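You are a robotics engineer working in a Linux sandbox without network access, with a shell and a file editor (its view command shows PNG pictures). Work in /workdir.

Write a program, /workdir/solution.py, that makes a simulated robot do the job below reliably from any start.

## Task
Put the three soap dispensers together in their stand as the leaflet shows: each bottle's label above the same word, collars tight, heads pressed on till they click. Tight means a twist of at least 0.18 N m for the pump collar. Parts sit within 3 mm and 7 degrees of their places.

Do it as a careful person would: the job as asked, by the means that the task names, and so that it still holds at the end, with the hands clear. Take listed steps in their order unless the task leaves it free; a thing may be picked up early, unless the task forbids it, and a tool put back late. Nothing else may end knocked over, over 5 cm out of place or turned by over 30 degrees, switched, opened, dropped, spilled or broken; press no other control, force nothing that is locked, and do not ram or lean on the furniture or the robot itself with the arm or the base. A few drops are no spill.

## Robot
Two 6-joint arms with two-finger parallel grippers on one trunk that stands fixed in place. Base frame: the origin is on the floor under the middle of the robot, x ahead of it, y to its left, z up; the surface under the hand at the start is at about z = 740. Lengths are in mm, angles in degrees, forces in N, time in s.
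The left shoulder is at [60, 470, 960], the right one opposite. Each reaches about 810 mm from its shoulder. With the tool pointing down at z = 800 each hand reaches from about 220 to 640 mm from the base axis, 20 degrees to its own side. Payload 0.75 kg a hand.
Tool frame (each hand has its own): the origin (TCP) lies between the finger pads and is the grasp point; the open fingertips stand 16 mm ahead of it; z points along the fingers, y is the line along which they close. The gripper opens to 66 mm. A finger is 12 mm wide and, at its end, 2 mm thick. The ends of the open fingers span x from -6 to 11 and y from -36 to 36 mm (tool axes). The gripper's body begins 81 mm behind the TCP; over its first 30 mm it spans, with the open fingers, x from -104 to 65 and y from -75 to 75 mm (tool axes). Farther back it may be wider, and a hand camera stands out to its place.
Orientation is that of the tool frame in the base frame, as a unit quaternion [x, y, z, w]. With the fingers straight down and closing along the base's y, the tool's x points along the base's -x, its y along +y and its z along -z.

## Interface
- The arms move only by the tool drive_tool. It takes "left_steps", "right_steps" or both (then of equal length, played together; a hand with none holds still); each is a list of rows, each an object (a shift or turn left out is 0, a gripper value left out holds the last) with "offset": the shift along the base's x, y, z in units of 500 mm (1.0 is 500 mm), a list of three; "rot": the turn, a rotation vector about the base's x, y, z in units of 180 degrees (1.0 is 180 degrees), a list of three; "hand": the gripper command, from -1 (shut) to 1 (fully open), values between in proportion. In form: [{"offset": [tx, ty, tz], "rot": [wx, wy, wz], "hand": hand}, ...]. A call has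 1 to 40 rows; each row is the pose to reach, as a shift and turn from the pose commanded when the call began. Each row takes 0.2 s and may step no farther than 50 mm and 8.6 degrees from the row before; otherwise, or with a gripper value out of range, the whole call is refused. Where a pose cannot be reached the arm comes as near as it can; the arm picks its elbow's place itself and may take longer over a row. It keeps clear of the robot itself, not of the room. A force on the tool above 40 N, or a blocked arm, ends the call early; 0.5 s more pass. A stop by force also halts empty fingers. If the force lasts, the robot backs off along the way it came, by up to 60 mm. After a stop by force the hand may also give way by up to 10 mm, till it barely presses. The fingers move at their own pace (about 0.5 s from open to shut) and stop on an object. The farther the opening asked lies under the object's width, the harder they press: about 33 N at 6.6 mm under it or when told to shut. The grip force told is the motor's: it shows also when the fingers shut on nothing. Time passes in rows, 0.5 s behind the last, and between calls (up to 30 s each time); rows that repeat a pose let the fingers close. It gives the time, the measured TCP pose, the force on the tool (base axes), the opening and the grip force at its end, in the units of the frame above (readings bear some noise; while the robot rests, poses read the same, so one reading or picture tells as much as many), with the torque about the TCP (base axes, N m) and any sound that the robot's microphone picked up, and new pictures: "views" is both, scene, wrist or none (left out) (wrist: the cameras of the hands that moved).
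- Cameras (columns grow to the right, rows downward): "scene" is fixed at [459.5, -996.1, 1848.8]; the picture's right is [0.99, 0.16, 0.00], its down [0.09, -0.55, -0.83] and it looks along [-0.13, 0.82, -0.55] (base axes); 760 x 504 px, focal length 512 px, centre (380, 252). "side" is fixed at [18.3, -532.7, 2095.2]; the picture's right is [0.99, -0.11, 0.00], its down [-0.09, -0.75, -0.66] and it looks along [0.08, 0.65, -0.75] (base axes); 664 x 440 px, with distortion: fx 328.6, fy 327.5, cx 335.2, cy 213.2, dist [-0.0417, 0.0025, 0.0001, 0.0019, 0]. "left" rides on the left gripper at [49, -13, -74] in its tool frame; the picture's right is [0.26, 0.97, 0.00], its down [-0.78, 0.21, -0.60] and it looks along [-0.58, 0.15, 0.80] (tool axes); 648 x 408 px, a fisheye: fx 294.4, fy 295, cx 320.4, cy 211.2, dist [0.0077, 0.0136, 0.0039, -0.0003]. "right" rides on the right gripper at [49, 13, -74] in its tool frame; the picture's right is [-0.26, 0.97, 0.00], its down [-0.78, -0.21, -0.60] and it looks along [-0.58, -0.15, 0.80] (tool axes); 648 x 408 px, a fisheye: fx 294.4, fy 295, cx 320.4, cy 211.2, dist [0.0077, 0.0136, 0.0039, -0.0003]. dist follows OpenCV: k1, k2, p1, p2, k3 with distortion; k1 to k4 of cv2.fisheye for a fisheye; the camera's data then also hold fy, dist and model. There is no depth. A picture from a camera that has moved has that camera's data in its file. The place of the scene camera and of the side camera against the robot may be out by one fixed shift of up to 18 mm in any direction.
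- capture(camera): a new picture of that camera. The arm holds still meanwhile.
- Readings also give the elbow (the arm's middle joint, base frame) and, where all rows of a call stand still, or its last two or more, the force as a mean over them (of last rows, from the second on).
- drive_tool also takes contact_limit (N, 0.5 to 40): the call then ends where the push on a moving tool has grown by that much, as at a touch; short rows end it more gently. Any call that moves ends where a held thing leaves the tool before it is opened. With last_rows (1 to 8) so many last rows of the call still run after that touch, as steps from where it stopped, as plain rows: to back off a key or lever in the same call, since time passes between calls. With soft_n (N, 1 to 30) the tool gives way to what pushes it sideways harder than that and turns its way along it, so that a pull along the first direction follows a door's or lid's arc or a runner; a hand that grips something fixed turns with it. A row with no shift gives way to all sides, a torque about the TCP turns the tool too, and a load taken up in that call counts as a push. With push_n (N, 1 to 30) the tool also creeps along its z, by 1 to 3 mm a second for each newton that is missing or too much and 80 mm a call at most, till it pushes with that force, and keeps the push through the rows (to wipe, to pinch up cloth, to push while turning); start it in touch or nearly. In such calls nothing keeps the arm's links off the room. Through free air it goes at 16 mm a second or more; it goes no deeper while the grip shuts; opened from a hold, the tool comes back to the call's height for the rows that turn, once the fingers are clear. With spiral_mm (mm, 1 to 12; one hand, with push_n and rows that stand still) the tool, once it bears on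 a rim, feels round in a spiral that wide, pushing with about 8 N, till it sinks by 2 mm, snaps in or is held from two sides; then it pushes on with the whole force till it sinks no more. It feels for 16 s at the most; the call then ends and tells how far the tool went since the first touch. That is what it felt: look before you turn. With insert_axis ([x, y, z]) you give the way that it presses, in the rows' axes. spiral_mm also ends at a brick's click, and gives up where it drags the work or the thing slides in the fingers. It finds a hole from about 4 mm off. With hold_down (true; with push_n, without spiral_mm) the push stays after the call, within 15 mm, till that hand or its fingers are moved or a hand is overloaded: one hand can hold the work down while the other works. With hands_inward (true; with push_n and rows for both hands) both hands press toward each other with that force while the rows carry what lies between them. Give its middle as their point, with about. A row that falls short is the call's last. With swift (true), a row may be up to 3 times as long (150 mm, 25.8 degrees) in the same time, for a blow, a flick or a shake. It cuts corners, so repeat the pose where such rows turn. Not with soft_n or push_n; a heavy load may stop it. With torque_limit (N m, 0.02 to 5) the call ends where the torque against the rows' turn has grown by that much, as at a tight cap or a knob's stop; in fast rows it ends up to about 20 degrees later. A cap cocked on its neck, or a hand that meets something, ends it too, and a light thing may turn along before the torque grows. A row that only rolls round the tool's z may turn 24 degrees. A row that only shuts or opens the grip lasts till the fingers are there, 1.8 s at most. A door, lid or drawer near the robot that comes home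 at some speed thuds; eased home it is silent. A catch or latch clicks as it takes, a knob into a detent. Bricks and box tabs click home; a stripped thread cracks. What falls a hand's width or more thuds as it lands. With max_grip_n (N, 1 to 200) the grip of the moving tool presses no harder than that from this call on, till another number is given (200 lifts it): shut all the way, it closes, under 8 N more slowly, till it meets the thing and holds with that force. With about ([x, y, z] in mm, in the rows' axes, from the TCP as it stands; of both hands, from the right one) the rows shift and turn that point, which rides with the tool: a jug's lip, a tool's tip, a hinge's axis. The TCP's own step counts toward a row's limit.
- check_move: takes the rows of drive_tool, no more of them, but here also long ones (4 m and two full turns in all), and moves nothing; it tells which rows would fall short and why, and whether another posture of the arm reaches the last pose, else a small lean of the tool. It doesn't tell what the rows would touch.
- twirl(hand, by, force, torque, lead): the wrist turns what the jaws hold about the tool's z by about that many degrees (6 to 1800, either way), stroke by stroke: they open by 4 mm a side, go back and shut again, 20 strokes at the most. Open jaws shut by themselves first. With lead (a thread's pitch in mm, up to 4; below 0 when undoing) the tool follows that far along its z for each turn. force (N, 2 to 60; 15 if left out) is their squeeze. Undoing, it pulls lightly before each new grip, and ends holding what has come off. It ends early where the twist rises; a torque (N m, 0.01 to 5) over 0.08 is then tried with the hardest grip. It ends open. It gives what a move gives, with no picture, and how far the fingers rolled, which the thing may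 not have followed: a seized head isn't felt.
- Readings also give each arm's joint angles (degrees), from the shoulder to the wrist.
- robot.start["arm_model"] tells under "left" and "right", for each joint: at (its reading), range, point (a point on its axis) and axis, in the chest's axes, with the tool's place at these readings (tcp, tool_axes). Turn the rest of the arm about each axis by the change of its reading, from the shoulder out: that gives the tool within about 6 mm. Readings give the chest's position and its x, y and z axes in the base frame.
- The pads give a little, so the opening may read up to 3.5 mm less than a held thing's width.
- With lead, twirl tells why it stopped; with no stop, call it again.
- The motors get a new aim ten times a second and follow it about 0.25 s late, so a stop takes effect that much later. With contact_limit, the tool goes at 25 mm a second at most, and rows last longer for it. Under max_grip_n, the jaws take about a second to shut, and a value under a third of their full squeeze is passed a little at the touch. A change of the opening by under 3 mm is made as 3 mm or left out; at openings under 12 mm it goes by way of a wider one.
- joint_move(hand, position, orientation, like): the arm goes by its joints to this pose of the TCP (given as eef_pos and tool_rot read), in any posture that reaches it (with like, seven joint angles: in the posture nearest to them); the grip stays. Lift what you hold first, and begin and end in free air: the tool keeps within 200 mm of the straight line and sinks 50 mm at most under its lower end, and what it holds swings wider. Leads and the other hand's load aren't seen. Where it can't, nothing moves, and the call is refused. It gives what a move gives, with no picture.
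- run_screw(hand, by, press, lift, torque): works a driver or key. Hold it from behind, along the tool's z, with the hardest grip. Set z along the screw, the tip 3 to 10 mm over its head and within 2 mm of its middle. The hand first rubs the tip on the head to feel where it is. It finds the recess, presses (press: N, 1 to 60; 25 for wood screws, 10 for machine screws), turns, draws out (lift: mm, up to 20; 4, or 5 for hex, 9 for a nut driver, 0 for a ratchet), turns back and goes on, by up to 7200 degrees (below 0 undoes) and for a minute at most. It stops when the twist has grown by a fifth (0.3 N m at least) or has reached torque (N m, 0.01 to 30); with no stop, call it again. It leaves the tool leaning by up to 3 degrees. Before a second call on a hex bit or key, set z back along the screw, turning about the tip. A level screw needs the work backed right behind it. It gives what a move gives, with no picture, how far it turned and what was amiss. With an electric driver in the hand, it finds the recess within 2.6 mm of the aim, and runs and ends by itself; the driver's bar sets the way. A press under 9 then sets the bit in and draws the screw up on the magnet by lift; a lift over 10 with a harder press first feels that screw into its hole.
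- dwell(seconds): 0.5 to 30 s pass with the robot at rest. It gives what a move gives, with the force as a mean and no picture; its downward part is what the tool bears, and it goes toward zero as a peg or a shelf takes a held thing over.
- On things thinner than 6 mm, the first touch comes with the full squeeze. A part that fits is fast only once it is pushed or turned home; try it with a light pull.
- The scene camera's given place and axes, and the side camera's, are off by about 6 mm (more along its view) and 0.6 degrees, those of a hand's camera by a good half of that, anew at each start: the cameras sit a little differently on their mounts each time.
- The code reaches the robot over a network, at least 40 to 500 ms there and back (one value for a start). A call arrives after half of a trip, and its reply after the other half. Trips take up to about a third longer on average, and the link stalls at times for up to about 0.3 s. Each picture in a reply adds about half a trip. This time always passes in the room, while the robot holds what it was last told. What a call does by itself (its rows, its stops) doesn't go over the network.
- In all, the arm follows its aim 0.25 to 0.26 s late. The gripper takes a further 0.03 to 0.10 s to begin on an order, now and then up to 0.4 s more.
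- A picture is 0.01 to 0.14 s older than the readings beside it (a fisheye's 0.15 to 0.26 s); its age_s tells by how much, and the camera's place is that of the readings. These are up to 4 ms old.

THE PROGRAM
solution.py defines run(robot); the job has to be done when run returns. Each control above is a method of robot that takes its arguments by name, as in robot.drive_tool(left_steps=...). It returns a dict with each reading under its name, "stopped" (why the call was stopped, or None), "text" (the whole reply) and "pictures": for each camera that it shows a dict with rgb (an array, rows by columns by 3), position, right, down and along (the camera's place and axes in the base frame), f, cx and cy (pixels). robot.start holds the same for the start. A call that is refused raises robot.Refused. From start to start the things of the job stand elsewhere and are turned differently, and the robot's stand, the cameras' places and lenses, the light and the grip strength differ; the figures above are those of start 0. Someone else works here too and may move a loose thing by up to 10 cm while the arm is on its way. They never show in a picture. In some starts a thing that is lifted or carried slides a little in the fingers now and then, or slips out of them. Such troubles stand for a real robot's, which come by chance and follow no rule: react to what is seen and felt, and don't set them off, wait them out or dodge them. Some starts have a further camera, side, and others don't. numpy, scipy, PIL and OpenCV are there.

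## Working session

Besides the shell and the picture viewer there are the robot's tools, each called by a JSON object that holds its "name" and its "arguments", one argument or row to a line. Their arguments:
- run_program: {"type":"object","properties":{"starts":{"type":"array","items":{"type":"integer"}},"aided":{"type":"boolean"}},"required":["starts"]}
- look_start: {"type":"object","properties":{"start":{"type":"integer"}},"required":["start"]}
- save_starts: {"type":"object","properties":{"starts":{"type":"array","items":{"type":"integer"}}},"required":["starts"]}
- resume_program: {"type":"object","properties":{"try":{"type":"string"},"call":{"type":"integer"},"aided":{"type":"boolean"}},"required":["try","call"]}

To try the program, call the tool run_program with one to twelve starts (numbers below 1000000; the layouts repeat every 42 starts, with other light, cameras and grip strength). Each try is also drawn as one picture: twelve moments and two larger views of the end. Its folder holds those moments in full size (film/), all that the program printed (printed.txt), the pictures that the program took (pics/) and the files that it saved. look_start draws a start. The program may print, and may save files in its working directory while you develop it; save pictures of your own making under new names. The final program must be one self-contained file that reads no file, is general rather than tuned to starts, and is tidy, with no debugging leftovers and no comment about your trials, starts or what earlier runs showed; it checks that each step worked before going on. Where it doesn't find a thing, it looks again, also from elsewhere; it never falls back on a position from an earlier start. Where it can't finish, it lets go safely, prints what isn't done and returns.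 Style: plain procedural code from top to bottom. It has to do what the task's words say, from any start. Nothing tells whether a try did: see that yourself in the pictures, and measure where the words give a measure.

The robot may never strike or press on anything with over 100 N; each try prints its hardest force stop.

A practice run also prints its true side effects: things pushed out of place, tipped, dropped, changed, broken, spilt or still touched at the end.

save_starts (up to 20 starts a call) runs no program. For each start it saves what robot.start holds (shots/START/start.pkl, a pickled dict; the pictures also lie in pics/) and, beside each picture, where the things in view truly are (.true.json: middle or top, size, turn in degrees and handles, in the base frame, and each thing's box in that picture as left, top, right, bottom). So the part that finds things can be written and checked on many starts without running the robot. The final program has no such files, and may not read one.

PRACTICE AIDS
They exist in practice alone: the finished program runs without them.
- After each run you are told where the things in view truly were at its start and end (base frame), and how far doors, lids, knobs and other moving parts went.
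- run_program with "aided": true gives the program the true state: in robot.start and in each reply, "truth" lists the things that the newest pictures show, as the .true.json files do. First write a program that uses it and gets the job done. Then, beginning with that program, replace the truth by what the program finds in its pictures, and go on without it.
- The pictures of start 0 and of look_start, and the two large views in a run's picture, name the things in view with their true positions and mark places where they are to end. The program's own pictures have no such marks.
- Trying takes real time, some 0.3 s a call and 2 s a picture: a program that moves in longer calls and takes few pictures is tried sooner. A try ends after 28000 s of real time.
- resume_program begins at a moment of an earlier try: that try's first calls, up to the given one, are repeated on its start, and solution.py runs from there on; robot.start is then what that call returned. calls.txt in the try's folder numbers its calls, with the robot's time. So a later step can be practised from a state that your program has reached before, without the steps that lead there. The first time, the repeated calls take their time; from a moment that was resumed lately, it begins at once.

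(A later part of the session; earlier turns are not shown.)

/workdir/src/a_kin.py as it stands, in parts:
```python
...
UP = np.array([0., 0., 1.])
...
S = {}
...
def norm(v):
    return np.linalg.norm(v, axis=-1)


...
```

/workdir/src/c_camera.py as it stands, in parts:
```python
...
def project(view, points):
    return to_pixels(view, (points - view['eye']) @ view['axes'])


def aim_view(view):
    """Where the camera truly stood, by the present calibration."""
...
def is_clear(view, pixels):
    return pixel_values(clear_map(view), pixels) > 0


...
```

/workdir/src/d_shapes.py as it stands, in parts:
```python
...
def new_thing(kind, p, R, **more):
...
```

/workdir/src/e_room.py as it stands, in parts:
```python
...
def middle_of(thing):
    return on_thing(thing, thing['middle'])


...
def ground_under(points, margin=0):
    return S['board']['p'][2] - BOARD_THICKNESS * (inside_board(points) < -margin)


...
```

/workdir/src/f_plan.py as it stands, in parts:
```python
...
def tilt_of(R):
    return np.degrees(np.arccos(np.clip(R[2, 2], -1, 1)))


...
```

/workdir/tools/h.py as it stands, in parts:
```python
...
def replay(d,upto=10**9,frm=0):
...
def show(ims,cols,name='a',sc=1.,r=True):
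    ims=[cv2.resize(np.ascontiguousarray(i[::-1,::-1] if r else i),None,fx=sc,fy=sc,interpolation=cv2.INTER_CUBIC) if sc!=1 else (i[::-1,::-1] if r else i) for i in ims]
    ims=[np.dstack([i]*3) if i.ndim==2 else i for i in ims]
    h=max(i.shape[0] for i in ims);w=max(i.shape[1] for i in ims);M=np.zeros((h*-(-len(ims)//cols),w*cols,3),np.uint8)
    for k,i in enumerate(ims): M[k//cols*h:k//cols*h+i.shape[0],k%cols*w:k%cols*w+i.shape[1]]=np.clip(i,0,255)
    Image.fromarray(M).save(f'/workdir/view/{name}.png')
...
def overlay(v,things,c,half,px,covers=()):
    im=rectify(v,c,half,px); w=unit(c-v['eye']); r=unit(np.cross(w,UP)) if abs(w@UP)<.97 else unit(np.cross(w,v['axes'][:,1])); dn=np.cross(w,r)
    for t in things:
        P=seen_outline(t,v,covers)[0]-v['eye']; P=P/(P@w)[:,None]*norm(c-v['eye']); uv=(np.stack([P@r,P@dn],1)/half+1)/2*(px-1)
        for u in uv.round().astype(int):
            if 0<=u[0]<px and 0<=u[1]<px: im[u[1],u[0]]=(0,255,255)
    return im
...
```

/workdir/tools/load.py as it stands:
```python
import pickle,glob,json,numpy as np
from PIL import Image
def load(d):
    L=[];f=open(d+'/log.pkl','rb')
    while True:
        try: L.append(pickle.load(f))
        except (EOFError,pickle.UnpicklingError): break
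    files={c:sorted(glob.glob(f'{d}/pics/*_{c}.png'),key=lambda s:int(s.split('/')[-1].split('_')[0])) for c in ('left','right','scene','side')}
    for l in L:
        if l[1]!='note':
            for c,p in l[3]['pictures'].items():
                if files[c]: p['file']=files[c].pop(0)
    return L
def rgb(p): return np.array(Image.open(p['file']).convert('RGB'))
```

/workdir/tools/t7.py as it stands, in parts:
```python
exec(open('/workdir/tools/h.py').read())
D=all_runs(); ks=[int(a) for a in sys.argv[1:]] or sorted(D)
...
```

{"name": "run_program", "arguments": {
  "starts": [423,424,425,428,437,438,444,449,450,452,456,457],
  "aided": true
}}

```text
start 423: the program ran to its end; ended at 192 s after 30 calls; force stops 0; side effects: none; picture: runs/015_start423/film.png
truly, at the start (base frame, mm): dispenser stand middle [504.0, -16.0, 769.0], turned -90.0 degrees; blue dispenser bottle middle [545.0, 306.0, 805.0], turned -145.0 degrees; neck seal middle [419.0, 172.0, 756.0], turned -163.0 degrees; soap pump middle [545.0, -250.0, 816.0], turned -90.0 degrees; pump spring middle [401.0, -184.0, 760.0], turned 92.0 degrees; green dispenser bottle middle [608.0, 391.0, 805.0], turned 138.0 degrees; neck seal middle [330.0, 211.0, 756.0], turned -175.0 degrees; soap pump middle [546.0, -305.0, 816.0], turned -90.0 degrees; pump spring middle [569.0, -164.0, 760.0], turned 158.0 degrees; orange dispenser bottle middle [448.0, 291.0, 805.0], turned 82.0 degrees; neck seal middle [535.0, 378.0, 756.0], turned 176.0 degrees; soap pump middle [546.0, -360.0, 816.0], turned -90.0 degrees; pump spring middle [419.0, 128.0, 760.0], turned 98.0 degrees; pump collar middle [450.0, 435.0, 756.0], turned -16.0 degrees; pump head middle [455.0, -434.0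, 762.0], turned -124.0 degrees; pump collar middle [291.0, 92.0, 761.0], turned -175.0 degrees
truly, at the end (base frame, mm): dispenser stand middle [504.0, -16.0, 769.0], turned -90.0 degrees; blue dispenser bottle middle [545.0, 306.0, 805.0], turned -145.0 degrees; neck seal middle [419.0, 172.0, 756.0], turned -163.0 degrees; soap pump middle [545.0, -250.0, 816.0], turned -90.0 degrees; pump spring middle [394.0, -243.0, 760.0], turned 92.0 degrees; green dispenser bottle middle [608.0, 391.0, 805.0], turned 138.0 degrees; soap pump middle [546.0, -305.0, 816.0], turned -90.0 degrees; orange dispenser bottle middle [448.0, 291.0, 805.0], turned 82.0 degrees; neck seal middle [535.0, 378.0, 756.0], turned 176.0 degrees; soap pump middle [546.0, -360.0, 816.0], turned -90.0 degrees; pump spring middle [419.0, 128.0, 760.0], turned 98.0 degrees; pump collar middle [450.0, 435.0, 756.0], turned -16.0 degrees; pump head middle [455.0, -434.0, 762.0], turned -124.0 degrees; pump collar middle [291.0, 92.0, 761.0], turned -175.0 degrees; pump head middle [624.0, -81.0, 750.0], turned -109.0 degrees; pump collar middle [325.0, 20.0, 761.0], turned -112.0 degrees

start 424: the program ran to its end; ended at 113 s after 15 calls; force stops 0; side effects: none; picture: runs/015_start424/film.png
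truly, at the start (base frame, mm): dispenser stand middle [506.0, 247.0, 769.0], turned 86.0 degrees; blue dispenser bottle middle [381.0, 564.0, 805.0], turned -168.0 degrees; neck seal middle [639.0, 390.0, 751.0], turned -43.0 degrees; soap pump middle [552.0, -25.0, 816.0], turned -91.0 degrees; pump spring middle [527.0, 74.0, 760.0], turned -11.0 degrees; green dispenser bottle middle [508.0, 526.0, 805.0], turned 162.0 degrees; neck seal middle [324.0, 392.0, 756.0], turned 160.0 degrees; soap pump middle [551.0, -80.0, 816.0], turned -91.0 degrees; pump spring middle [460.0, -17.0, 760.0], turned -46.0 degrees; orange dispenser bottle middle [324.0, 329.0, 805.0], turned -13.0 degrees; neck seal middle [396.0, 397.0, 756.0], turned 174.0 degrees; soap pump middle [550.0, -135.0, 816.0], turned -91.0 degrees; pump spring middle [411.0, 239.0, 760.0], turned 10.0 degrees; pump collar middle [626.0, 216.0, 761.0], turned 39.0 degrees; pump head middle [325.0, 241.0, 762.0], turned -178.0 degrees; pump collar middle [468.0, 629.0, 761.0], turned 11.0 degrees
truly, at the end (base frame, mm): dispenser stand middle [506.0, 247.0, 769.0], turned 86.0 degrees; blue dispenser bottle middle [381.0, 564.0, 805.0], turned -168.0 degrees; neck seal middle [639.0, 390.0, 751.0], turned -43.0 degrees; soap pump middle [552.0, -25.0, 816.0], turned -91.0 degrees; pump spring middle [527.0, 74.0, 760.0], turned -11.0 degrees; green dispenser bottle middle [508.0, 526.0, 805.0], turned 162.0 degrees; soap pump middle [551.0, -80.0, 816.0], turned -91.0 degrees; pump spring middle [460.0, -17.0, 760.0], turned -46.0 degrees; orange dispenser bottle middle [324.0, 329.0, 805.0], turned -13.0 degrees; soap pump middle [550.0, -135.0, 816.0], turned -91.0 degrees; pump collar middle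 [626.0, 216.0, 761.0], turned 39.0 degrees; pump collar middle [468.0, 629.0, 761.0], turned 11.0 degrees; pump head middle [370.0, 65.0, 762.0], turned -115.0 degrees; pump collar middle [314.0, 181.0, 761.0], turned -161.0 degrees; pump head middle [352.0, -177.0, 762.0], turned -162.0 degrees; dispenser board middle [456.0, 212.0, 746.0], turned -91.0 degrees

start 425: the program ran to its end; ended at 204 s after 33 calls; force stops 0; side effects: none; picture: runs/015_start425/film.png
truly, at the start (base frame, mm): dispenser stand middle [463.0, -73.0, 769.0], turned -91.0 degrees; blue dispenser bottle middle [563.0, 33.0, 805.0], turned -125.0 degrees; neck seal middle [339.0, 302.0, 756.0], turned 146.0 degrees; soap pump middle [499.0, -308.0, 816.0], turned -91.0 degrees; pump spring middle [447.0, 99.0, 760.0], turned -95.0 degrees; green dispenser bottle middle [464.0, 458.0, 765.0], turned 1.0 degrees; soap pump middle [499.0, -363.0, 816.0], turned -91.0 degrees; pump spring middle [566.0, -41.0, 760.0], turned -110.0 degrees; orange dispenser bottle middle [363.0, 97.0, 805.0], turned -80.0 degrees; neck seal middle [407.0, 179.0, 756.0], turned 16.0 degrees; soap pump middle [498.0, -418.0, 816.0], turned -91.0 degrees; pump spring middle [396.0, 38.0, 760.0], turned -65.0 degrees; pump collar middle [330.0, -17.0, 761.0], turned -169.0 degrees; pump head middle [270.0, -397.0, 762.0], turned -8.0 degrees; pump collar middle [552.0, -103.0, 761.0], turned -66.0 degrees; pump head middle [254.0, -152.0, 762.0], turned 132.0 degrees
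truly, at the end (base frame, mm): dispenser stand middle [463.0, -73.0, 769.0], turned -91.0 degrees; blue dispenser bottle middle [563.0, 33.0, 805.0], turned -125.0 degrees; soap pump middle [499.0, -308.0, 816.0], turned -91.0 degrees; green dispenser bottle middle [464.0, 458.0, 765.0], turned 1.0 degrees; neck seal middle [577.0, 341.0, 756.0], turned -157.0 degrees; soap pump middle [499.0, -363.0, 816.0], turned -91.0 degrees; orange dispenser bottle middle [363.0, 97.0, 805.0], turned -80.0 degrees; soap pump middle [498.0, -418.0, 816.0], turned -91.0 degrees; pump collar middle [330.0, -17.0, 761.0], turned -169.0 degrees; pump head middle [270.0, -397.0, 762.0], turned -8.0 degrees; pump collar middle [552.0, -103.0, 761.0], turned -66.0 degrees; pump head middle [254.0, -152.0, 762.0], turned 132.0 degrees; pump collar middle [381.0, -187.0, 761.0], turned -155.0 degrees; pump head middle [415.0, -271.0, 762.0], turned -96.0 degrees; pump holder middle [499.0, -363.0, 794.0], turned -91.0 degrees

start 428: the program ran to its end; ended at 180 s after 30 calls; force stops 0; side effects: none; picture: runs/015_start428/film.png
truly, at the start (base frame, mm): dispenser stand middle [595.0, 260.0, 769.0], turned 97.0 degrees; blue dispenser bottle middle [352.0, 490.0, 805.0], turned -64.0 degrees; neck seal middle [498.0, 616.0, 756.0], turned -75.0 degrees; soap pump middle [548.0, -58.0, 816.0], turned -90.0 degrees; pump spring middle [382.0, 82.0, 760.0], turned -113.0 degrees; green dispenser bottle middle [530.0, 517.0, 805.0], turned -31.0 degrees; neck seal middle [631.0, 543.0, 750.0], turned -33.0 degrees; soap pump middle [548.0, -113.0, 816.0], turned -90.0 degrees; orange dispenser bottle middle [428.0, 495.0, 805.0], turned 13.0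 degrees; neck seal middle [426.0, 295.0, 756.0], turned 179.0 degrees; soap pump middle [548.0, -168.0, 816.0], turned -90.0 degrees; pump spring middle [480.0, -177.0, 760.0], turned 161.0 degrees; pump collar middle [542.0, 448.0, 761.0], turned 107.0 degrees; pump head middle [433.0, -4.0, 762.0], turned 27.0 degrees; pump collar middle [393.0, 601.0, 761.0], turned 17.0 degrees; pump head middle [432.0, 72.0, 762.0], turned -32.0 degrees
truly, at the end (base frame, mm): dispenser stand middle [529.0, 250.0, 769.0], turned 106.0 degrees; blue dispenser bottle middle [352.0, 490.0, 805.0], turned -64.0 degrees; soap pump middle [548.0, -58.0, 816.0], turned -90.0 degrees; pump spring middle [382.0, 82.0, 760.0], turned -113.0 degrees; green dispenser bottle middle [530.0, 517.0, 805.0], turned -31.0 degrees; soap pump middle [548.0, -113.0, 816.0], turned -90.0 degrees; pump spring middle [587.0, 80.0, 760.0], turned -105.0 degrees; orange dispenser bottle middle [428.0, 495.0, 805.0], turned 13.0 degrees; neck seal middle [426.0, 295.0, 756.0], turned 179.0 degrees; soap pump middle [548.0, -168.0, 816.0], turned -90.0 degrees; pump spring middle [480.0, -178.0, 760.0], turned 161.0 degrees; pump collar middle [541.0, 448.0, 761.0], turned 107.0 degrees; pump head middle [433.0, -4.0, 762.0], turned 27.0 degrees; pump collar middle [393.0, 601.0, 761.0], turned 17.0 degrees; pump head middle [431.0, 72.0, 762.0], turned -32.0 degrees; pump collar middle [312.0, 168.0, 761.0], turned 85.0 degrees

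start 437: the program ran to its end; ended at 206 s after 30 calls; force stops 0; side effects: none; picture: runs/015_start437/film.png
truly, at the start (base frame, mm): dispenser stand middle [522.0, -24.0, 769.0], turned 95.0 degrees; blue dispenser bottle middle [396.0, 343.0, 805.0], turned -162.0 degrees; neck seal middle [423.0, 263.0, 756.0], turned -94.0 degrees; soap pump middle [507.0, -278.0, 816.0], turned -89.0 degrees; pump spring middle [337.0, 91.0, 760.0], turned -8.0 degrees; green dispenser bottle middle [612.0, 185.0, 794.0], turned 180.0 degrees; neck seal middle [343.0, 174.0, 756.0], turned -135.0 degrees; soap pump middle [508.0, -333.0, 816.0], turned -89.0 degrees; pump spring middle [312.0, -410.0, 760.0], turned 124.0 degrees; orange dispenser bottle middle [374.0, -135.0, 805.0], turned 145.0 degrees; neck seal middle [292.0, 211.0, 756.0], turned -173.0 degrees; soap pump middle [509.0, -388.0, 816.0], turned -89.0 degrees; pump spring middle [375.0, 79.0, 760.0], turned 13.0 degrees; pump collar middle [504.0, 406.0, 757.0], turned 143.0 degrees; pump head middle [317.0, -266.0, 762.0], turned 151.0 degrees; pump collar middle [437.0, 0.0, 761.0], turned 37.0 degrees
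truly, at the end (base frame, mm): dispenser stand middle [522.0, -24.0, 769.0], turned 95.0 degrees; blue dispenser bottle middle [396.0, 343.0, 805.0], turned -162.0 degrees; neck seal middle [423.0, 263.0, 756.0], turned -94.0 degrees; soap pump middle [507.0, -278.0, 816.0], turned -89.0 degrees; pump spring middle [337.0, 91.0, 760.0], turned -8.0 degrees; green dispenser bottle middle [612.0, 185.0, 794.0], turned 180.0 degrees; neck seal middle [343.0, 174.0, 756.0], turned -135.0 degrees; soap pump middle [508.0, -333.0, 816.0], turned -89.0 degrees; pump spring middle [312.0, -410.0, 760.0], turned 124.0 degrees; orange dispenser bottle middle [374.0, -135.0, 805.0], turned 145.0 degrees; neck seal middle [292.0, 211.0, 756.0], turned -173.0 degrees; soap pump middle [509.0, -388.0, 816.0], turned -89.0 degrees; pump spring middle [375.0, 79.0, 760.0], turned 13.0 degrees; pump collar middle [504.0, 406.0, 757.0], turned 143.0 degrees; pump head middle [317.0, -266.0, 762.0], turned 151.0 degrees; pump collar middle [437.0, 0.0, 761.0], turned 37.0 degrees

start 438: the program ran to its end; ended at 191 s after 27 calls; force stops 0; side effects: none; picture: runs/015_start438/film.png
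truly, at the start (base frame, mm): dispenser stand middle [520.0, 178.0, 769.0], turned -91.0 degrees; blue dispenser bottle middle [400.0, 534.0, 805.0], turned -91.0 degrees; neck seal middle [453.0, 617.0, 756.0], turned -24.0 degrees; soap pump middle [557.0, -57.0, 816.0], turned -91.0 degrees; pump spring middle [425.0, 123.0, 760.0], turned 17.0 degrees; green dispenser bottle middle [356.0, 441.0, 805.0], turned -22.0 degrees; neck seal middle [598.0, 250.0, 756.0], turned -159.0 degrees; soap pump middle [556.0, -112.0, 816.0], turned -91.0 degrees; pump spring middle [296.0, 13.0, 760.0], turned 176.0 degrees; orange dispenser bottle middle [407.0, 240.0, 805.0], turned -19.0 degrees; neck seal middle [421.0, 74.0, 756.0], turned 128.0 degrees; soap pump middle [555.0, -167.0, 816.0], turned -91.0 degrees; pump spring middle [394.0, -207.0, 760.0], turned -139.0 degrees; pump collar middle [322.0, 322.0, 761.0], turned -110.0 degrees; pump head middle [653.0, 170.0, 749.0], turned 107.0 degrees; pump collar middle [626.0, 421.0, 761.0], turned 123.0 degrees
truly, at the end (base frame, mm): dispenser stand middle [520.0, 178.0, 769.0], turned -91.0 degrees; blue dispenser bottle middle [400.0, 534.0, 805.0], turned -91.0 degrees; soap pump middle [557.0, -57.0, 816.0], turned -91.0 degrees; pump spring middle [425.0, 123.0, 760.0], turned 17.0 degrees; green dispenser bottle middle [356.0, 441.0, 805.0], turned -22.0 degrees; soap pump middle [556.0, -112.0, 816.0], turned -91.0 degrees; pump spring middle [296.0, 13.0, 760.0], turned 176.0 degrees; orange dispenser bottle middle [407.0, 240.0, 805.0], turned -19.0 degrees; neck seal middle [421.0, 74.0, 756.0], turned 128.0 degrees; soap pump middle [555.0, -167.0, 816.0], turned -91.0 degrees; pump spring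 middle [394.0, -207.0, 760.0], turned -139.0 degrees; pump collar middle [322.0, 322.0, 761.0], turned -110.0 degrees; pump head middle [653.0, 170.0, 749.0], turned 107.0 degrees; pump collar middle [626.0, 421.0, 761.0], turned 123.0 degrees; pump head middle [468.0, -324.0, 750.0], turned -155.0 degrees; pump collar middle [328.0, 225.0, 761.0], turned 122.0 degrees

start 444: the program ran to its end; ended at 190 s after 27 calls; force stops 0; side effects: none; picture: runs/015_start444/film.png
truly, at the start (base frame, mm): dispenser stand middle [476.0, 330.0, 769.0], turned -84.0 degrees; blue dispenser bottle middle [612.0, 441.0, 805.0], turned -28.0 degrees; neck seal middle [502.0, 568.0, 756.0], turned -58.0 degrees; soap pump middle [543.0, 27.0, 816.0], turned -90.0 degrees; pump spring middle [652.0, 266.0, 748.0], turned 20.0 degrees; green dispenser bottle middle [583.0, 660.0, 805.0], turned 22.0 degrees; neck seal middle [387.0, 412.0, 756.0], turned 21.0 degrees; soap pump middle [543.0, -28.0, 816.0], turned -90.0 degrees; pump spring middle [464.0, 15.0, 760.0], turned -34.0 degrees; orange dispenser bottle middle [318.0, 533.0, 805.0], turned 129.0 degrees; neck seal middle [295.0, 469.0, 756.0], turned 120.0 degrees; soap pump middle [543.0, -83.0, 816.0], turned -90.0 degrees; pump spring middle [617.0, 132.0, 760.0], turned 172.0 degrees; pump collar middle [306.0, 259.0, 761.0], turned 100.0 degrees; pump head middle [376.0, 101.0, 762.0], turned 133.0 degrees; pump collar middle [322.0, 167.0, 761.0], turned 79.0 degrees
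truly, at the end (base frame, mm): dispenser stand middle [476.0, 330.0, 769.0], turned -84.0 degrees; blue dispenser bottle middle [612.0, 441.0, 805.0], turned -28.0 degrees; neck seal middle [502.0, 568.0, 756.0], turned -58.0 degrees; soap pump middle [543.0, 27.0, 816.0], turned -90.0 degrees; pump spring middle [652.0, 266.0, 748.0], turned 20.0 degrees; green dispenser bottle middle [583.0, 660.0, 805.0], turned 22.0 degrees; neck seal middle [387.0, 412.0, 756.0], turned 21.0 degrees; soap pump middle [543.0, -28.0, 816.0], turned -90.0 degrees; pump spring middle [464.0, 15.0, 760.0], turned -34.0 degrees; orange dispenser bottle middle [318.0, 533.0, 805.0], turned 129.0 degrees; neck seal middle [295.0, 469.0, 756.0], turned 120.0 degrees; soap pump middle [543.0, -83.0, 816.0], turned -90.0 degrees; pump spring middle [617.0, 132.0, 760.0], turned 172.0 degrees; pump collar middle [306.0, 259.0, 761.0], turned 100.0 degrees; pump head middle [376.0, 101.0, 762.0], turned 133.0 degrees; pump collar middle [322.0, 167.0, 761.0], turned 79.0 degrees

start 449: the program ran to its end; ended at 115 s after 17 calls; force stops 0; side effects: none; picture: runs/015_start449/film.png
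truly, at the start (base frame, mm): dispenser stand middle [556.0, 207.0, 769.0], turned 115.0 degrees; blue dispenser bottle middle [463.0, 391.0, 805.0], turned 78.0 degrees; soap pump middle [556.0, -55.0, 816.0], turned -89.0 degrees; pump spring middle [311.0, -39.0, 760.0], turned 59.0 degrees; green dispenser bottle middle [522.0, 696.0, 765.0], turned -24.0 degrees; neck seal middle [438.0, 152.0, 756.0], turned -174.0 degrees; soap pump middle [556.0, -110.0, 816.0], turned -89.0 degrees; pump spring middle [407.0, -132.0, 760.0], turned 79.0 degrees; orange dispenser bottle middle [565.0, 513.0, 805.0], turned 100.0 degrees; neck seal middle [623.0, 467.0, 756.0], turned -11.0 degrees; soap pump middle [557.0, -165.0, 816.0], turned -89.0 degrees; pump spring middle [342.0, -91.0, 760.0], turned 70.0 degrees; pump collar middle [304.0, 369.0, 761.0], turned 140.0 degrees; pump head middle [310.0, 57.0, 762.0], turned -105.0 degrees; pump collar middle [343.0, 549.0, 761.0], turned 147.0 degrees; pump head middle [471.0, -43.0, 762.0], turned 28.0 degrees
truly, at the end (base frame, mm): dispenser stand middle [556.0, 207.0, 769.0], turned 115.0 degrees; blue dispenser bottle middle [463.0, 391.0, 805.0], turned 78.0 degrees; neck seal middle [545.0, 626.0, 750.0], turned -119.0 degrees; soap pump middle [556.0, -55.0, 816.0], turned -89.0 degrees; pump spring middle [311.0, -39.0, 760.0], turned 59.0 degrees; green dispenser bottle middle [522.0, 696.0, 765.0], turned -24.0 degrees; neck seal middle [438.0, 152.0, 756.0], turned -174.0 degrees; soap pump middle [556.0, -110.0, 816.0], turned -89.0 degrees; pump spring middle [407.0, -132.0, 760.0], turned 79.0 degrees; orange dispenser bottle middle [565.0, 513.0, 805.0], turned 100.0 degrees; neck seal middle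 [623.0, 467.0, 756.0], turned -11.0 degrees; soap pump middle [557.0, -165.0, 816.0], turned -89.0 degrees; pump spring middle [342.0, -91.0, 760.0], turned 70.0 degrees; pump collar middle [304.0, 369.0, 761.0], turned 140.0 degrees; pump head middle [310.0, 57.0, 762.0], turned -105.0 degrees; pump collar middle [343.0, 549.0, 761.0], turned 147.0 degrees

start 450: the program ran to its end; ended at 107 s after 18 calls; force stops 0; side effects: none; picture: runs/015_start450/film.png
truly, at the start (base frame, mm): dispenser stand middle [564.0, 120.0, 769.0], turned -92.0 degrees; blue dispenser bottle middle [616.0, 522.0, 805.0], turned 47.0 degrees; neck seal middle [629.0, 335.0, 756.0], turned 12.0 degrees; soap pump middle [597.0, -117.0, 816.0], turned -92.0 degrees; pump spring middle [480.0, 330.0, 760.0], turned 52.0 degrees; green dispenser bottle middle [374.0, 391.0, 805.0], turned -143.0 degrees; soap pump middle [596.0, -171.0, 816.0], turned -92.0 degrees; pump spring middle [337.0, -156.0, 760.0], turned -42.0 degrees; orange dispenser bottle middle [655.0, 196.0, 805.0], turned 73.0 degrees; neck seal middle [481.0, 2.0, 756.0], turned -14.0 degrees; soap pump middle [594.0, -226.0, 816.0], turned -92.0 degrees; pump spring middle [368.0, -88.0, 760.0], turned 68.0 degrees; pump collar middle [535.0, 365.0, 761.0], turned -102.0 degrees; pump head middle [391.0, 145.0, 762.0], turned -124.0 degrees; pump collar middle [503.0, 433.0, 761.0], turned 8.0 degrees; pump head middle [396.0, -246.0, 762.0], turned 125.0 degrees
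truly, at the end (base frame, mm): dispenser stand middle [564.0, 120.0, 769.0], turned -92.0 degrees; blue dispenser bottle middle [616.0, 522.0, 805.0], turned 47.0 degrees; neck seal middle [629.0, 335.0, 756.0], turned 12.0 degrees; soap pump middle [597.0, -117.0, 816.0], turned -92.0 degrees; pump spring middle [480.0, 330.0, 760.0], turned 52.0 degrees; green dispenser bottle middle [374.0, 391.0, 805.0], turned -143.0 degrees; soap pump middle [596.0, -171.0, 816.0], turned -92.0 degrees; pump spring middle [337.0, -156.0, 760.0], turned -42.0 degrees; orange dispenser bottle middle [655.0, 196.0, 805.0], turned 73.0 degrees; neck seal middle [481.0, 2.0, 756.0], turned -14.0 degrees; soap pump middle [594.0, -226.0, 816.0], turned -92.0 degrees; pump spring middle [368.0, -88.0, 760.0], turned 68.0 degrees; pump collar middle [535.0, 365.0, 761.0], turned -102.0 degrees; pump head middle [391.0, 145.0, 762.0], turned -124.0 degrees; pump collar middle [503.0, 433.0, 761.0], turned 8.0 degrees; pump head middle [396.0, -246.0, 762.0], turned 125.0 degrees

start 452: the program ran to its end; ended at 173 s after 27 calls; force stops 0; side effects: none; picture: runs/015_start452/film.png
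truly, at the start (base frame, mm): dispenser stand middle [417.0, 202.0, 769.0], turned 5.0 degrees; blue dispenser bottle middle [618.0, 381.0, 805.0], turned 62.0 degrees; neck seal middle [490.0, 459.0, 756.0], turned -38.0 degrees; soap pump middle [561.0, -66.0, 816.0], turned -90.0 degrees; pump spring middle [655.0, 295.0, 748.0], turned 86.0 degrees; green dispenser bottle middle [347.0, 436.0, 805.0], turned 93.0 degrees; neck seal middle [546.0, 605.0, 756.0], turned 100.0 degrees; soap pump middle [562.0, -121.0, 816.0], turned -90.0 degrees; pump spring middle [401.0, 71.0, 760.0], turned -176.0 degrees; orange dispenser bottle middle [422.0, 564.0, 805.0], turned 145.0 degrees; neck seal middle [312.0, 117.0, 756.0], turned 120.0 degrees; soap pump middle [562.0, -176.0, 816.0], turned -90.0 degrees; pump spring middle [439.0, -298.0, 748.0], turned -35.0 degrees; pump collar middle [516.0, 335.0, 761.0], turned 6.0 degrees; pump head middle [615.0, 68.0, 762.0], turned 162.0 degrees; pump collar middle [310.0, 33.0, 761.0], turned -36.0 degrees
truly, at the end (base frame, mm): dispenser stand middle [417.0, 202.0, 769.0], turned 5.0 degrees; blue dispenser bottle middle [618.0, 381.0, 805.0], turned 62.0 degrees; neck seal middle [490.0, 459.0, 756.0], turned -38.0 degrees; soap pump middle [561.0, -66.0, 816.0], turned -90.0 degrees; green dispenser bottle middle [347.0, 436.0, 805.0], turned 93.0 degrees; soap pump middle [562.0, -121.0, 816.0], turned -90.0 degrees; orange dispenser bottle middle [422.0, 564.0, 805.0], turned 145.0 degrees; neck seal middle [312.0, 117.0, 756.0], turned 120.0 degrees; soap pump middle [562.0, -176.0, 816.0], turned -90.0 degrees; pump spring middle [382.0, -315.0, 748.0], turned -37.0 degrees; pump collar middle [516.0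, 335.0, 761.0], turned 6.0 degrees; pump head middle [615.0, 68.0, 762.0], turned 162.0 degrees; pump collar middle [310.0, 33.0, 761.0], turned -36.0 degrees; pump head middle [303.0, -90.0, 762.0], turned 176.0 degrees; pump collar middle [301.0, 297.0, 761.0], turned 33.0 degrees; pump head middle [401.0, -191.0, 762.0], turned -167.0 degrees

start 456: the program ran to its end; ended at 101 s after 15 calls; force stops 0; side effects: none; picture: runs/015_start456/film.png
truly, at the start (base frame, mm): dispenser stand middle [509.0, 68.0, 769.0], turned -89.0 degrees; blue dispenser bottle middle [664.0, 174.0, 795.0], turned 0.0 degrees; neck seal middle [353.0, 462.0, 756.0], turned 84.0 degrees; soap pump middle [554.0, -166.0, 816.0], turned -89.0 degrees; pump spring middle [464.0, 289.0, 760.0], turned -158.0 degrees; green dispenser bottle middle [512.0, 354.0, 805.0], turned -54.0 degrees; neck seal middle [370.0, 112.0, 756.0], turned -68.0 degrees; soap pump middle [555.0, -221.0, 816.0], turned -89.0 degrees; pump spring middle [603.0, 66.0, 760.0], turned 74.0 degrees; orange dispenser bottle middle [547.0, 468.0, 805.0], turned 102.0 degrees; neck seal middle [322.0, 317.0, 756.0], turned 122.0 degrees; soap pump middle [556.0, -276.0, 816.0], turned -89.0 degrees; pump spring middle [624.0, -121.0, 760.0], turned -86.0 degrees; pump collar middle [315.0, -29.0, 761.0], turned -137.0 degrees; pump head middle [413.0, -274.0, 762.0], turned -47.0 degrees; pump collar middle [390.0, 201.0, 761.0], turned 116.0 degrees
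truly, at the end (base frame, mm): dispenser stand middle [509.0, 68.0, 769.0], turned -89.0 degrees; blue dispenser bottle middle [664.0, 174.0, 795.0], turned 0.0 degrees; neck seal middle [353.0, 462.0, 756.0], turned 84.0 degrees; soap pump middle [554.0, -166.0, 816.0], turned -89.0 degrees; pump spring middle [464.0, 289.0, 760.0], turned -158.0 degrees; green dispenser bottle middle [512.0, 354.0, 805.0], turned -54.0 degrees; neck seal middle [370.0, 112.0, 756.0], turned -68.0 degrees; soap pump middle [555.0, -221.0, 816.0], turned -89.0 degrees; pump spring middle [603.0, 66.0, 760.0], turned 74.0 degrees; orange dispenser bottle middle [547.0, 468.0, 805.0], turned 102.0 degrees; neck seal middle [322.0, 317.0, 756.0], turned 122.0 degrees; soap pump middle [556.0, -276.0, 816.0], turned -89.0 degrees; pump spring middle [624.0, -121.0, 760.0], turned -86.0 degrees; pump collar middle [315.0, -29.0, 761.0], turned -137.0 degrees; pump head middle [413.0, -274.0, 762.0], turned -47.0 degrees; pump collar middle [390.0, 201.0, 761.0], turned 116.0 degrees

start 457: the program ran to its end; ended at 177 s after 28 calls; force stops 0; side effects: none; picture: runs/015_start457/film.png
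truly, at the start (base frame, mm): dispenser stand middle [514.0, -67.0, 769.0], turned -89.0 degrees; blue dispenser bottle middle [604.0, 187.0, 805.0], turned 66.0 degrees; neck seal middle [409.0, -35.0, 756.0], turned 119.0 degrees; soap pump middle [557.0, -302.0, 816.0], turned -89.0 degrees; pump spring middle [643.0, -110.0, 748.0], turned -55.0 degrees; green dispenser bottle middle [584.0, 351.0, 805.0], turned 78.0 degrees; neck seal middle [486.0, 351.0, 756.0], turned -130.0 degrees; soap pump middle [558.0, -357.0, 816.0], turned -89.0 degrees; pump spring middle [325.0, 16.0, 760.0], turned 175.0 degrees; orange dispenser bottle middle [516.0, 145.0, 805.0], turned -167.0 degrees; neck seal middle [604.0, 268.0, 756.0], turned 4.0 degrees; soap pump middle [558.0, -412.0, 816.0], turned -89.0 degrees; pump spring middle [295.0, 77.0, 760.0], turned -8.0 degrees; pump collar middle [435.0, 318.0, 761.0], turned -70.0 degrees; pump head middle [653.0, -318.0, 749.0], turned 61.0 degrees; pump collar middle [419.0, -222.0, 761.0], turned 142.0 degrees
truly, at the end (base frame, mm): dispenser stand middle [514.0, -67.0, 769.0], turned -89.0 degrees; blue dispenser bottle middle [604.0, 187.0, 805.0], turned 66.0 degrees; neck seal middle [409.0, -35.0, 756.0], turned 119.0 degrees; soap pump middle [557.0, -302.0, 816.0], turned -89.0 degrees; pump spring middle [643.0, -110.0, 748.0], turned -55.0 degrees; green dispenser bottle middle [584.0, 351.0, 805.0], turned 78.0 degrees; neck seal middle [486.0, 351.0, 756.0], turned -130.0 degrees; soap pump middle [558.0, -357.0, 816.0], turned -89.0 degrees; pump spring middle [325.0, 16.0, 760.0], turned 175.0 degrees; orange dispenser bottle middle [516.0, 145.0, 805.0], turned -167.0 degrees; neck seal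 middle [604.0, 268.0, 756.0], turned 4.0 degrees; soap pump middle [558.0, -412.0, 816.0], turned -89.0 degrees; pump spring middle [295.0, 77.0, 760.0], turned -8.0 degrees; pump collar middle [435.0, 318.0, 761.0], turned -70.0 degrees; pump head middle [653.0, -318.0, 749.0], turned 61.0 degrees; pump collar middle [480.0, -237.0, 761.0], turned 146.0 degrees
```

```bash
cd /workdir; grep -E "miss" runs/015_start423/dev.txt | cut -c1-120 | sed -n '1,4p;17,20p'; for s in 423 425 437; do echo == $s; grep -vE "miss" runs/015_start$s/dev.txt | sed "s/'collar', 'head', 'spring'/CHS/; s/[][]//g" | awk '!/merit 0.[4-9]/ || !/ [12] /' | cut -c1-150; done
```

```text
1 2s miss left [-1.6 -1.6 -0.6] [ 0.4   0.18 -0.1  -0.07  0.19  0.42]
1 2s miss right [-1.  -0.9 -2. ] [ 0.09  0.16  0.18 -0.15  0.19  0.22]
2 5s miss left [ 1.5  0.7 -0.5] [-0.09  0.32 -0.21 -0.14 -0.05 -0.53]
2 5s miss right [0.4 1.5 0.9] [ 0.04  0.19 -0.55  0.01 -0.04 -0.06]
10 51s miss left [ 0.3  0.8 -1. ] [-0.14  0.02  0.16  0.11 -0.06 -0.11]
10 51s miss right [-0.5 -1.1 -1.8] [-0.07  0.05  0.28 -0.16 -0.2   0.23]
11 56s miss left [ 0.4  1.7 -0.2] [-0.16 -0.15  0.29  0.02  0.03 -0.03]
11 56s miss right [1.7 0.2 0.9] [-0.29  0.14 -0.39  0.42  0.02 -0.65]
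== 423
11 56s room cpu 11
11 56s pose 457.5 440.  CHS 2 collar 453.7 436.2 746.8 yaw 1 tilt 0 merit 0.29 score 0.46
11 56s pose  567.5 -167.5 CHS 2 spring  568.1 -168.7  749.9 yaw -7 tilt 0 merit 0.30 score 0.44
11 56s pose 422.5 127.5 CHS 2 spring 420.4 124.1 748.3 yaw 12 tilt 0 merit 0.32 score 0.43
11 56s pose 622.5 -90.  'collar', 'head' 2 head 626.5 -90.9 747.  yaw 161 tilt 0 merit 0.31 score 0.50
11 56s pose 620. 345. 'collar', 'head' 2 - merit 0.00 score 0.00
11 56s pose  605. -450. 'collar', 'head' 2 - merit 0.00 score 0.00
11 56s pose  270.  -452.5 'collar', 'head' 2 - merit 0.00 score 0.00
11 56s pose 270. 410. 'collar', 'head' 2 - merit 0.00 score 0.00
11 56s pose 620. 280. 'collar', 'head' 2 - merit 0.00 score 0.00
11 56s pose  575.  -457.5 'collar', 'head' 2 - merit 0.00 score 0.00
11 56s pose  300.  -457.5 'collar', 'head' 2 - merit 0.00 score 0.00
11 56s pose 597.5 420.  'collar', 'head' 2 - merit 0.00 score 0.00
11 56s pose  615.  -392.5 'collar', 'head' 2 - merit 0.00 score 0.00
14 96s looked 292.5   92.5  757.01 ('left', 149), ('left', 151)
14 96s pose 292.5  92.5 'collar', 'head' 6 - merit 0.00 score 0.00
17 114s looked 325.    20.   757.01 ('left', 149), ('right', 152)
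17 114s pose 325.  20. 'collar', 'head' 6 - merit 0.00 score 0.00
20 130s looked 457.5  440.   745.01 ('left', 153), ('left', 151)
20 130s pose 457.5 440.  'collar', 'head' 6 collar 459.8 442.3 764.8 yaw 83 tilt 118 merit 0.27 score 0.38
23 151s looked  567.5  -167.5   757.01 ('right', 151), ('right', 192)
23 151s pose  567.5 -167.5 'head' 6 - merit 0.00 score 0.00
25 163s looked  400.   -187.5   757.01 ('right', 152), ('right', 151)
25 163s pose  400.  -187.5 'head' 6 - merit 0.00 score 0.00
27 173s looked 622.5  -90.   745.01 ('right', 251), ('right', 252)
27 173s pose 622.5 -90.  'head' 6 head 630.9 -88.9 737.1 yaw -176 tilt 11 merit 0.31 score 0.48
27 173s searched 20 cpu 49
27 173s label bottleb 548.6 302.1 749.  yaw 124 tilt 0  1.14 -2.94 -1.15  0.  
27 173s label bottleg 611.7 386.3 748.9 yaw 42 tilt 0  0.07 -1.56 -2.39 -0.71
27 173s label bottleo 451.4 288.9 749.6 yaw -7 tilt 0  0.   -0.03 -1.1  -2.94
29 187s looked 451.41 288.9  804.56 ('left', 221)
29 187s  label bottleo 451.4 288.9 749.6 yaw -7 tilt 0  0.   -0.95 -1.1  -2.94
30 192s parked  0.35  0.05 -0.2  -0.1   0.17  0.38
30 192s parked  0.3   0.2   0.16 -0.15 -0.31  0.06
== 425
11 58s room cpu 11
11 58s pose 572.5  27.5 'bottle' 1 bottle 566.8  29.1 750.5 yaw 64 tilt 0 merit 0.30 score 0.57
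11 58s pose 572.5  27.5 'bottle' 4 bottle 564.6  29.9 751.8 yaw -31 tilt 0 merit 0.31 score 0.62
11 58s pose 467.5 417.5 'bottle' 1 bottle 467.7 429.2 738.6 yaw 97 tilt 0 merit 0.12 score 0.26
11 58s pose 467.5 417.5 'bottle' 4 bottle 469.8 401.4 764.7 yaw -180 tilt 90 merit 0.38 score 0.58
14 88s looked 564.83  29.73 805.28 ('left', 213), ('left', 213)
14 88s pose 564.83  29.73 'bottle' 1 bottle 565.3  30.4 749.8 yaw 52 tilt 0 merit 0.38 score 0.63
14 88s pose 564.83  29.73 'bottle' 4 bottle 565.3  30.4 749.8 yaw 52 tilt 0 merit 0.38 score 0.63
16 100s looked 469.35 454.94 764.57 ('left', 216), ('left', 215)
16 100s pose 469.35 454.94 'bottle' 1 bottle 470.5 451.4 738.9 yaw -2 tilt 0 merit 0.14 score 0.27
16 100s pose 572.5 -42.5 'spring' 2 spring 568.9 -44.8 751.4 yaw -32 tilt 0 merit 0.37 score 0.53
16 100s pose 452.5 100.  'spring' 2 spring 449.6  95.3 751.7 yaw 2 tilt 0 merit 0.25 score 0.57
16 100s pose 430.  452.5 'spring' 2 - merit 0.00 score 0.00
16 100s pose 587.5 355.  'spring' 2 - merit 0.00 score 0.00
16 100s pose 585.  60. 'spring' 2 - merit 0.00 score 0.00
16 100s pose  222.5 -505.  'spring' 2 - merit 0.00 score 0.00
16 100s pose 240. 365. 'spring' 2 - merit 0.00 score 0.00
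16 100s pose  570.  -497.5 'spring' 2 - merit 0.00 score 0.00
16 100s pose 235. 145. 'spring' 2 - merit 0.00 score 0.00
16 100s pose  397.5 -517.5 'spring' 2 - merit 0.00 score 0.00
16 100s pose  250. -510. 'spring' 2 - merit 0.00 score 0.00
16 100s pose 582.5  -2.5 'spring' 2 - merit 0.00 score 0.00
16 100s pose 230.  -52.5 'spring' 2 - merit 0.00 score 0.00
19 130s looked  555.   -107.5   758.65 ('right', 148), ('right', 190)
19 130s pose  555.  -107.5 'spring' 6 - merit 0.00 score 0.00
21 140s looked  387.5  -190.    758.65 ('right', 151), ('right', 150)
21 140s pose  387.5 -190.  'spring' 6 - merit 0.00 score 0.00
23 150s looked 337.5  -15.   758.65 ('right', 150), ('right', 150)
23 150s pose 337.5 -15.  'spring' 6 - merit 0.00 score 0.00
27 172s looked 452.5  100.   758.65 ('left', 155), ('right', 189)
27 172s pose 452.5 100.  'spring' 6 - merit 0.00 score 0.00
30 186s looked 430.   452.5  746.65 ('left', 156), ('left', 195)
30 186s pose 430.  452.5 'spring' 6 - merit 0.00 score 0.00
32 200s looked 587.5  355.   758.65 ('left', 155), ('left', 157)
32 200s pose 587.5 355.  'spring' 6 - merit 0.00 score 0.00
32 200s searched 19 cpu 44
32 200s label bottleo 365.4  95.2 750.5 yaw -170 tilt 0  0.35 -1.92  0.   -1.24
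32 200s label bottleb 565.3  30.4 749.8 yaw 142 tilt 0  2.9  -2.1   0.   -0.66
32 200s label bottleg 469.8 401.8 763.6 yaw -86 tilt 90  7.26  0.    0.   -1.86
33 204s parked -0.04 -0.3   0.33  0.08 -0.4   0.13
33 204s parked  0.07 -0.37  0.24  0.01  0.11  0.32
== 437
11 57s room cpu 12
11 57s pose 600.  187.5 'bottle' 1 bottle 603.5 189.1 739.7 yaw 1 tilt 0 merit 0.24 score 0.31
11 57s pose 600.  187.5 'bottle' 4 bottle 573.8 188.7 756.9 yaw -0 tilt 50 merit 0.46 score 0.56
14 85s looked 614.7  189.19 791.34 ('left', 208), ('left', 210)
14 85s pose 614.7  189.19 'bottle' 1 bottle 595.4 190.  749.4 yaw 2 tilt 0 merit 0.17 score 0.26
14 85s pose 507.5 417.5 CHS 2 collar 502.8 414.2 747.7 yaw -13 tilt 0 merit 0.25 score 0.39
14 85s pose  615. -290. CHS 2 head  621.8 -287.5  737.4 yaw 16 tilt 0 merit 0.20 score 0.39
14 85s pose  320.  -412.5 CHS 2 spring  317.6 -409.7  752.5 yaw 3 tilt 0 merit 0.32 score 0.53
14 85s pose 380.   82.5 CHS 2 spring 376.9  82.5 752.6 yaw -19 tilt 0 merit 0.27 score 0.47
14 85s pose 340.  90. CHS 2 spring 339.6  91.6 752.4 yaw 36 tilt 0 merit 0.26 score 0.48
14 85s pose 570.  152.5 CHS 2 - merit 0.00 score 0.00
14 85s pose 212.5 152.5 CHS 2 - merit 0.00 score 0.00
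14 85s pose  242.5 -480.  CHS 2 - merit 0.00 score 0.00
14 85s pose 572.5 227.5 CHS 2 - merit 0.00 score 0.00
14 85s pose 220. 385. CHS 2 collar 203.4 369.2 749.8 yaw -8 tilt 0 merit 0.06 score 0.21
14 85s pose 577.5  90.  CHS 2 - merit 0.00 score 0.00
14 85s pose  582.5 -255.  CHS 2 - merit 0.00 score 0.00
14 85s pose  525.  -482.5 CHS 2 - merit 0.00 score 0.00
14 85s pose 577.5  72.5 CHS 2 - merit 0.00 score 0.00
14 85s pose  587.5 -312.5 CHS 2 - merit 0.00 score 0.00
14 85s pose 227.5 117.5 CHS 2 - merit 0.00 score 0.00
16 112s looked 507.5  417.5  746.61 ('left', 150), ('left', 151)
16 112s pose 507.5 417.5 CHS 6 collar 509.4 411.6 748.4 yaw -113 tilt 51 merit 0.17 score 0.32
19 137s looked 440.     2.5  758.61 ('left', 151), ('right', 147)
19 137s pose 440.    2.5 CHS 6 - merit 0.00 score 0.00
22 156s looked 300.   317.5  758.61 ('left', 150), ('left', 152)
22 156s pose 300.  317.5 CHS 6 - merit 0.00 score 0.00
25 172s looked  615.   -290.    746.61 ('right', 186), ('right', 247)
25 172s pose  615. -290. CHS 6 head  611.1 -288.5  762.4 yaw 98 tilt 131 merit 0.33 score 0.54
27 188s looked 380.    82.5  758.61 ('right', 145), ('right', 146)
27 188s pose 380.   82.5 'collar', 'spring' 6 spring 376.6  82.  751.6 yaw -20 tilt 0 merit 0.27 score 0.49
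29 198s looked 340.    90.   758.61 ('right', 148), ('right', 148)
29 198s pose 340.  90. 'collar', 'spring' 6 spring 338.4  93.4 751.5 yaw 38 tilt 0 merit 0.37 score 0.49
29 198s searched 19 cpu 62
29 198s label bottleb 395.1 345.7 749.7 yaw 113 tilt 0  0.67 -1.8  -2.72  0.  
29 198s label bottleo  376.7 -132.3  751.9 yaw 59 tilt 0  0.73 -1.83 -1.77 -0.61
29 198s label bottleg 576.1 189.2 754.7 yaw 91 tilt 44  1.66 -7.93 -2.57  0.  
29 198s parked  0.18 -0.15  0.38 -0.06  0.16  0.38
30 206s parked  0.03 -0.04 -0.   -0.04 -0.09  0.13
```

```bash
cd /workdir; cat >> tools/h.py <<'EOF'
def rebuilt(t): return dict(new_thing(t['kind'],t['p'],t['R']),**t) if 'kind' in t else t
def searched(d):
    """log, all views, with the run's calibration and room"""
    L,V=replay(d); S.update([l[3] for l in L if l[1]=='note' and l[2]=='cal'][0]); S['things']=[]
    for v in V: aim_view(v)
    return L,V
def true_near(L,n,p,r=30):
    for l in L[::-1]:
        if l[1]!='note' and l[0]<=n:
            c=[t for t in l[3].get('truth') or [] if norm(np.subtract(t['centre'],p)[:2])<r and 'leaflet' not in t['name'] and 'board' not in t['name']]
            if c: return min(c,key=lambda t:norm(np.subtract(t['centre'],p)[:2]))
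EOF
cat > tools/t8.py <<'EOF'
exec(open('/workdir/tools/h.py').read())
cases=[]
for d in sorted(glob.glob('runs/%s_*'%sys.argv[1])):
    L,V=searched(d)
    for l in L:
        if l[1]=='note' and l[2]=='pose' and len(l[3][3])>2 and l[0]>11:
            kinds,spot,names,tilts,r,known=l[3]; t=true_near(L,l[0],spot)
            if t is None or any(norm((middle_of(rebuilt(k))-spot)[:2])<15 for k in known): continue
            mid=spot*[1,1,0]+(ground_under(spot)+(40 if 'bottle' in kinds else 9))*UP
            vs=[v for v in V if v['n']<=l[0]]; vs=[v for v in vs if v in vs[:0] or v['n']<=11] if 0 else vs
            near=sorted(vs,key=lambda v:norm(v['eye']-mid)+1000*(not is_clear(v,project(v,mid))))[:8]
            for v in near: v.pop('clear',None)
            cases.append(dict(run=d[-3:],kinds=kinds,spot=spot,names=names,known=known,result=r,truth=t,views=near,S={k:S[k] for k in('board','leaflets','table','wood')}))
            print(len(cases)-1,d[-3:],t['name'],t['centre'],t['tilt'],t['yaw'],t['foot_top_z'],'->',r.get('kind'),'%.0f'%tilt_of(r['R']) if 'R' in r else '','%.2f %.2f'%(r['merit'],r.get('score',0)))
pickle.dump(cases,open('/tmp/cases%s.pkl'%sys.argv[1],'wb'))
EOF
python tools/t8.py 015; cat > tools/t9.py <<'EOF'
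exec(open('/workdir/tools/h.py').read())
C=pickle.load(open('/tmp/cases%s.pkl'%sys.argv[1],'rb')); ims=[]
for i in map(int,sys.argv[2:]):
    c=C[i]; S.update(c['S']); r=rebuilt(c['result']); mid=np.array(c['truth']['centre'],float) if 'kind' not in r else middle_of(r)
    for v in c['views'][:2]:
        for th in ([],[r] if 'kind' in r else []):
            im=overlay(v,th,mid,90 if 'bottle' in c['kinds'] else 36,150); cv2.putText(im,'%d %s'%(i,c['run']),(0,10),0,.4,(255,255,0)); ims.append(im)
show(ims,8,r=False)
EOF
```

```text
0 423 pump collar [450.0, 435.0, 756.0] 29 -16.0 [738.0, 774.0] -> collar 118 0.27 0.38
1 423 pump head [624.0, -81.0, 750.0] 0 -109.0 [740.0, 761.0] -> head 11 0.31 0.48
2 424 neck seal [639.0, 390.0, 751.0] 72 -43.0 [735.0, 766.0] -> seal 73 0.42 0.55
3 425 blue dispenser bottle [563.0, 33.0, 805.0] 0 -125.0 [752.0, 859.0] -> bottle 0 0.38 0.63
4 425 green dispenser bottle [464.0, 458.0, 765.0] 90 1.0 [740.0, 790.0] -> bottle 90 0.49 0.61
5 425 pump spring [447.0, 99.0, 760.0] 0 -95.0 [752.0, 768.0] -> None  0.00 0.00
6 425 neck seal [577.0, 341.0, 756.0] 0 -157.0 [752.0, 761.0] -> None  0.00 0.00
7 428 neck seal [631.0, 543.0, 750.0] 65 -33.0 [735.0, 765.0] -> seal 66 0.49 0.58
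8 428 pump spring [587.0, 80.0, 760.0] 0 -105.0 [752.0, 768.0] -> spring 0 0.13 0.42
9 437 green dispenser bottle [612.0, 185.0, 794.0] 45 180.0 [739.0, 850.0] -> bottle 44 0.40 0.53
10 437 pump collar [504.0, 406.0, 757.0] 34 143.0 [736.0, 778.0] -> collar 51 0.17 0.32
11 437 pump spring [375.0, 79.0, 760.0] 0 13.0 [752.0, 768.0] -> spring 0 0.27 0.49
12 437 pump spring [337.0, 91.0, 760.0] 0 -8.0 [752.0, 768.0] -> spring 0 0.37 0.49
13 438 pump collar [626.0, 421.0, 761.0] 0 123.0 [752.0, 770.0] -> collar 142 0.16 0.33
14 449 green dispenser bottle [522.0, 696.0, 765.0] 90 -24.0 [740.0, 790.0] -> bottle 89 0.33 0.55
15 449 neck seal [545.0, 626.0, 750.0] 62 -119.0 [734.0, 765.0] -> seal 63 0.51 0.62
16 450 neck seal [696.0, 494.0, 750.0] 67 143.0 [735.0, 765.0] -> seal 66 0.40 0.56
17 452 pump spring [655.0, 295.0, 748.0] 90 86.0 [737.0, 759.0] -> spring 66 0.29 0.41
18 452 pump spring [439.0, -298.0, 748.0] 180 -35.0 [740.0, 756.0] -> None  0.00 0.00
19 456 blue dispenser bottle [664.0, 174.0, 795.0] 42 0.0 [739.0, 852.0] -> bottle 42 0.55 0.65
20 457 pump spring [295.0, 77.0, 760.0] 0 -8.0 [752.0, 768.0] -> spring 3 0.39 0.54
```

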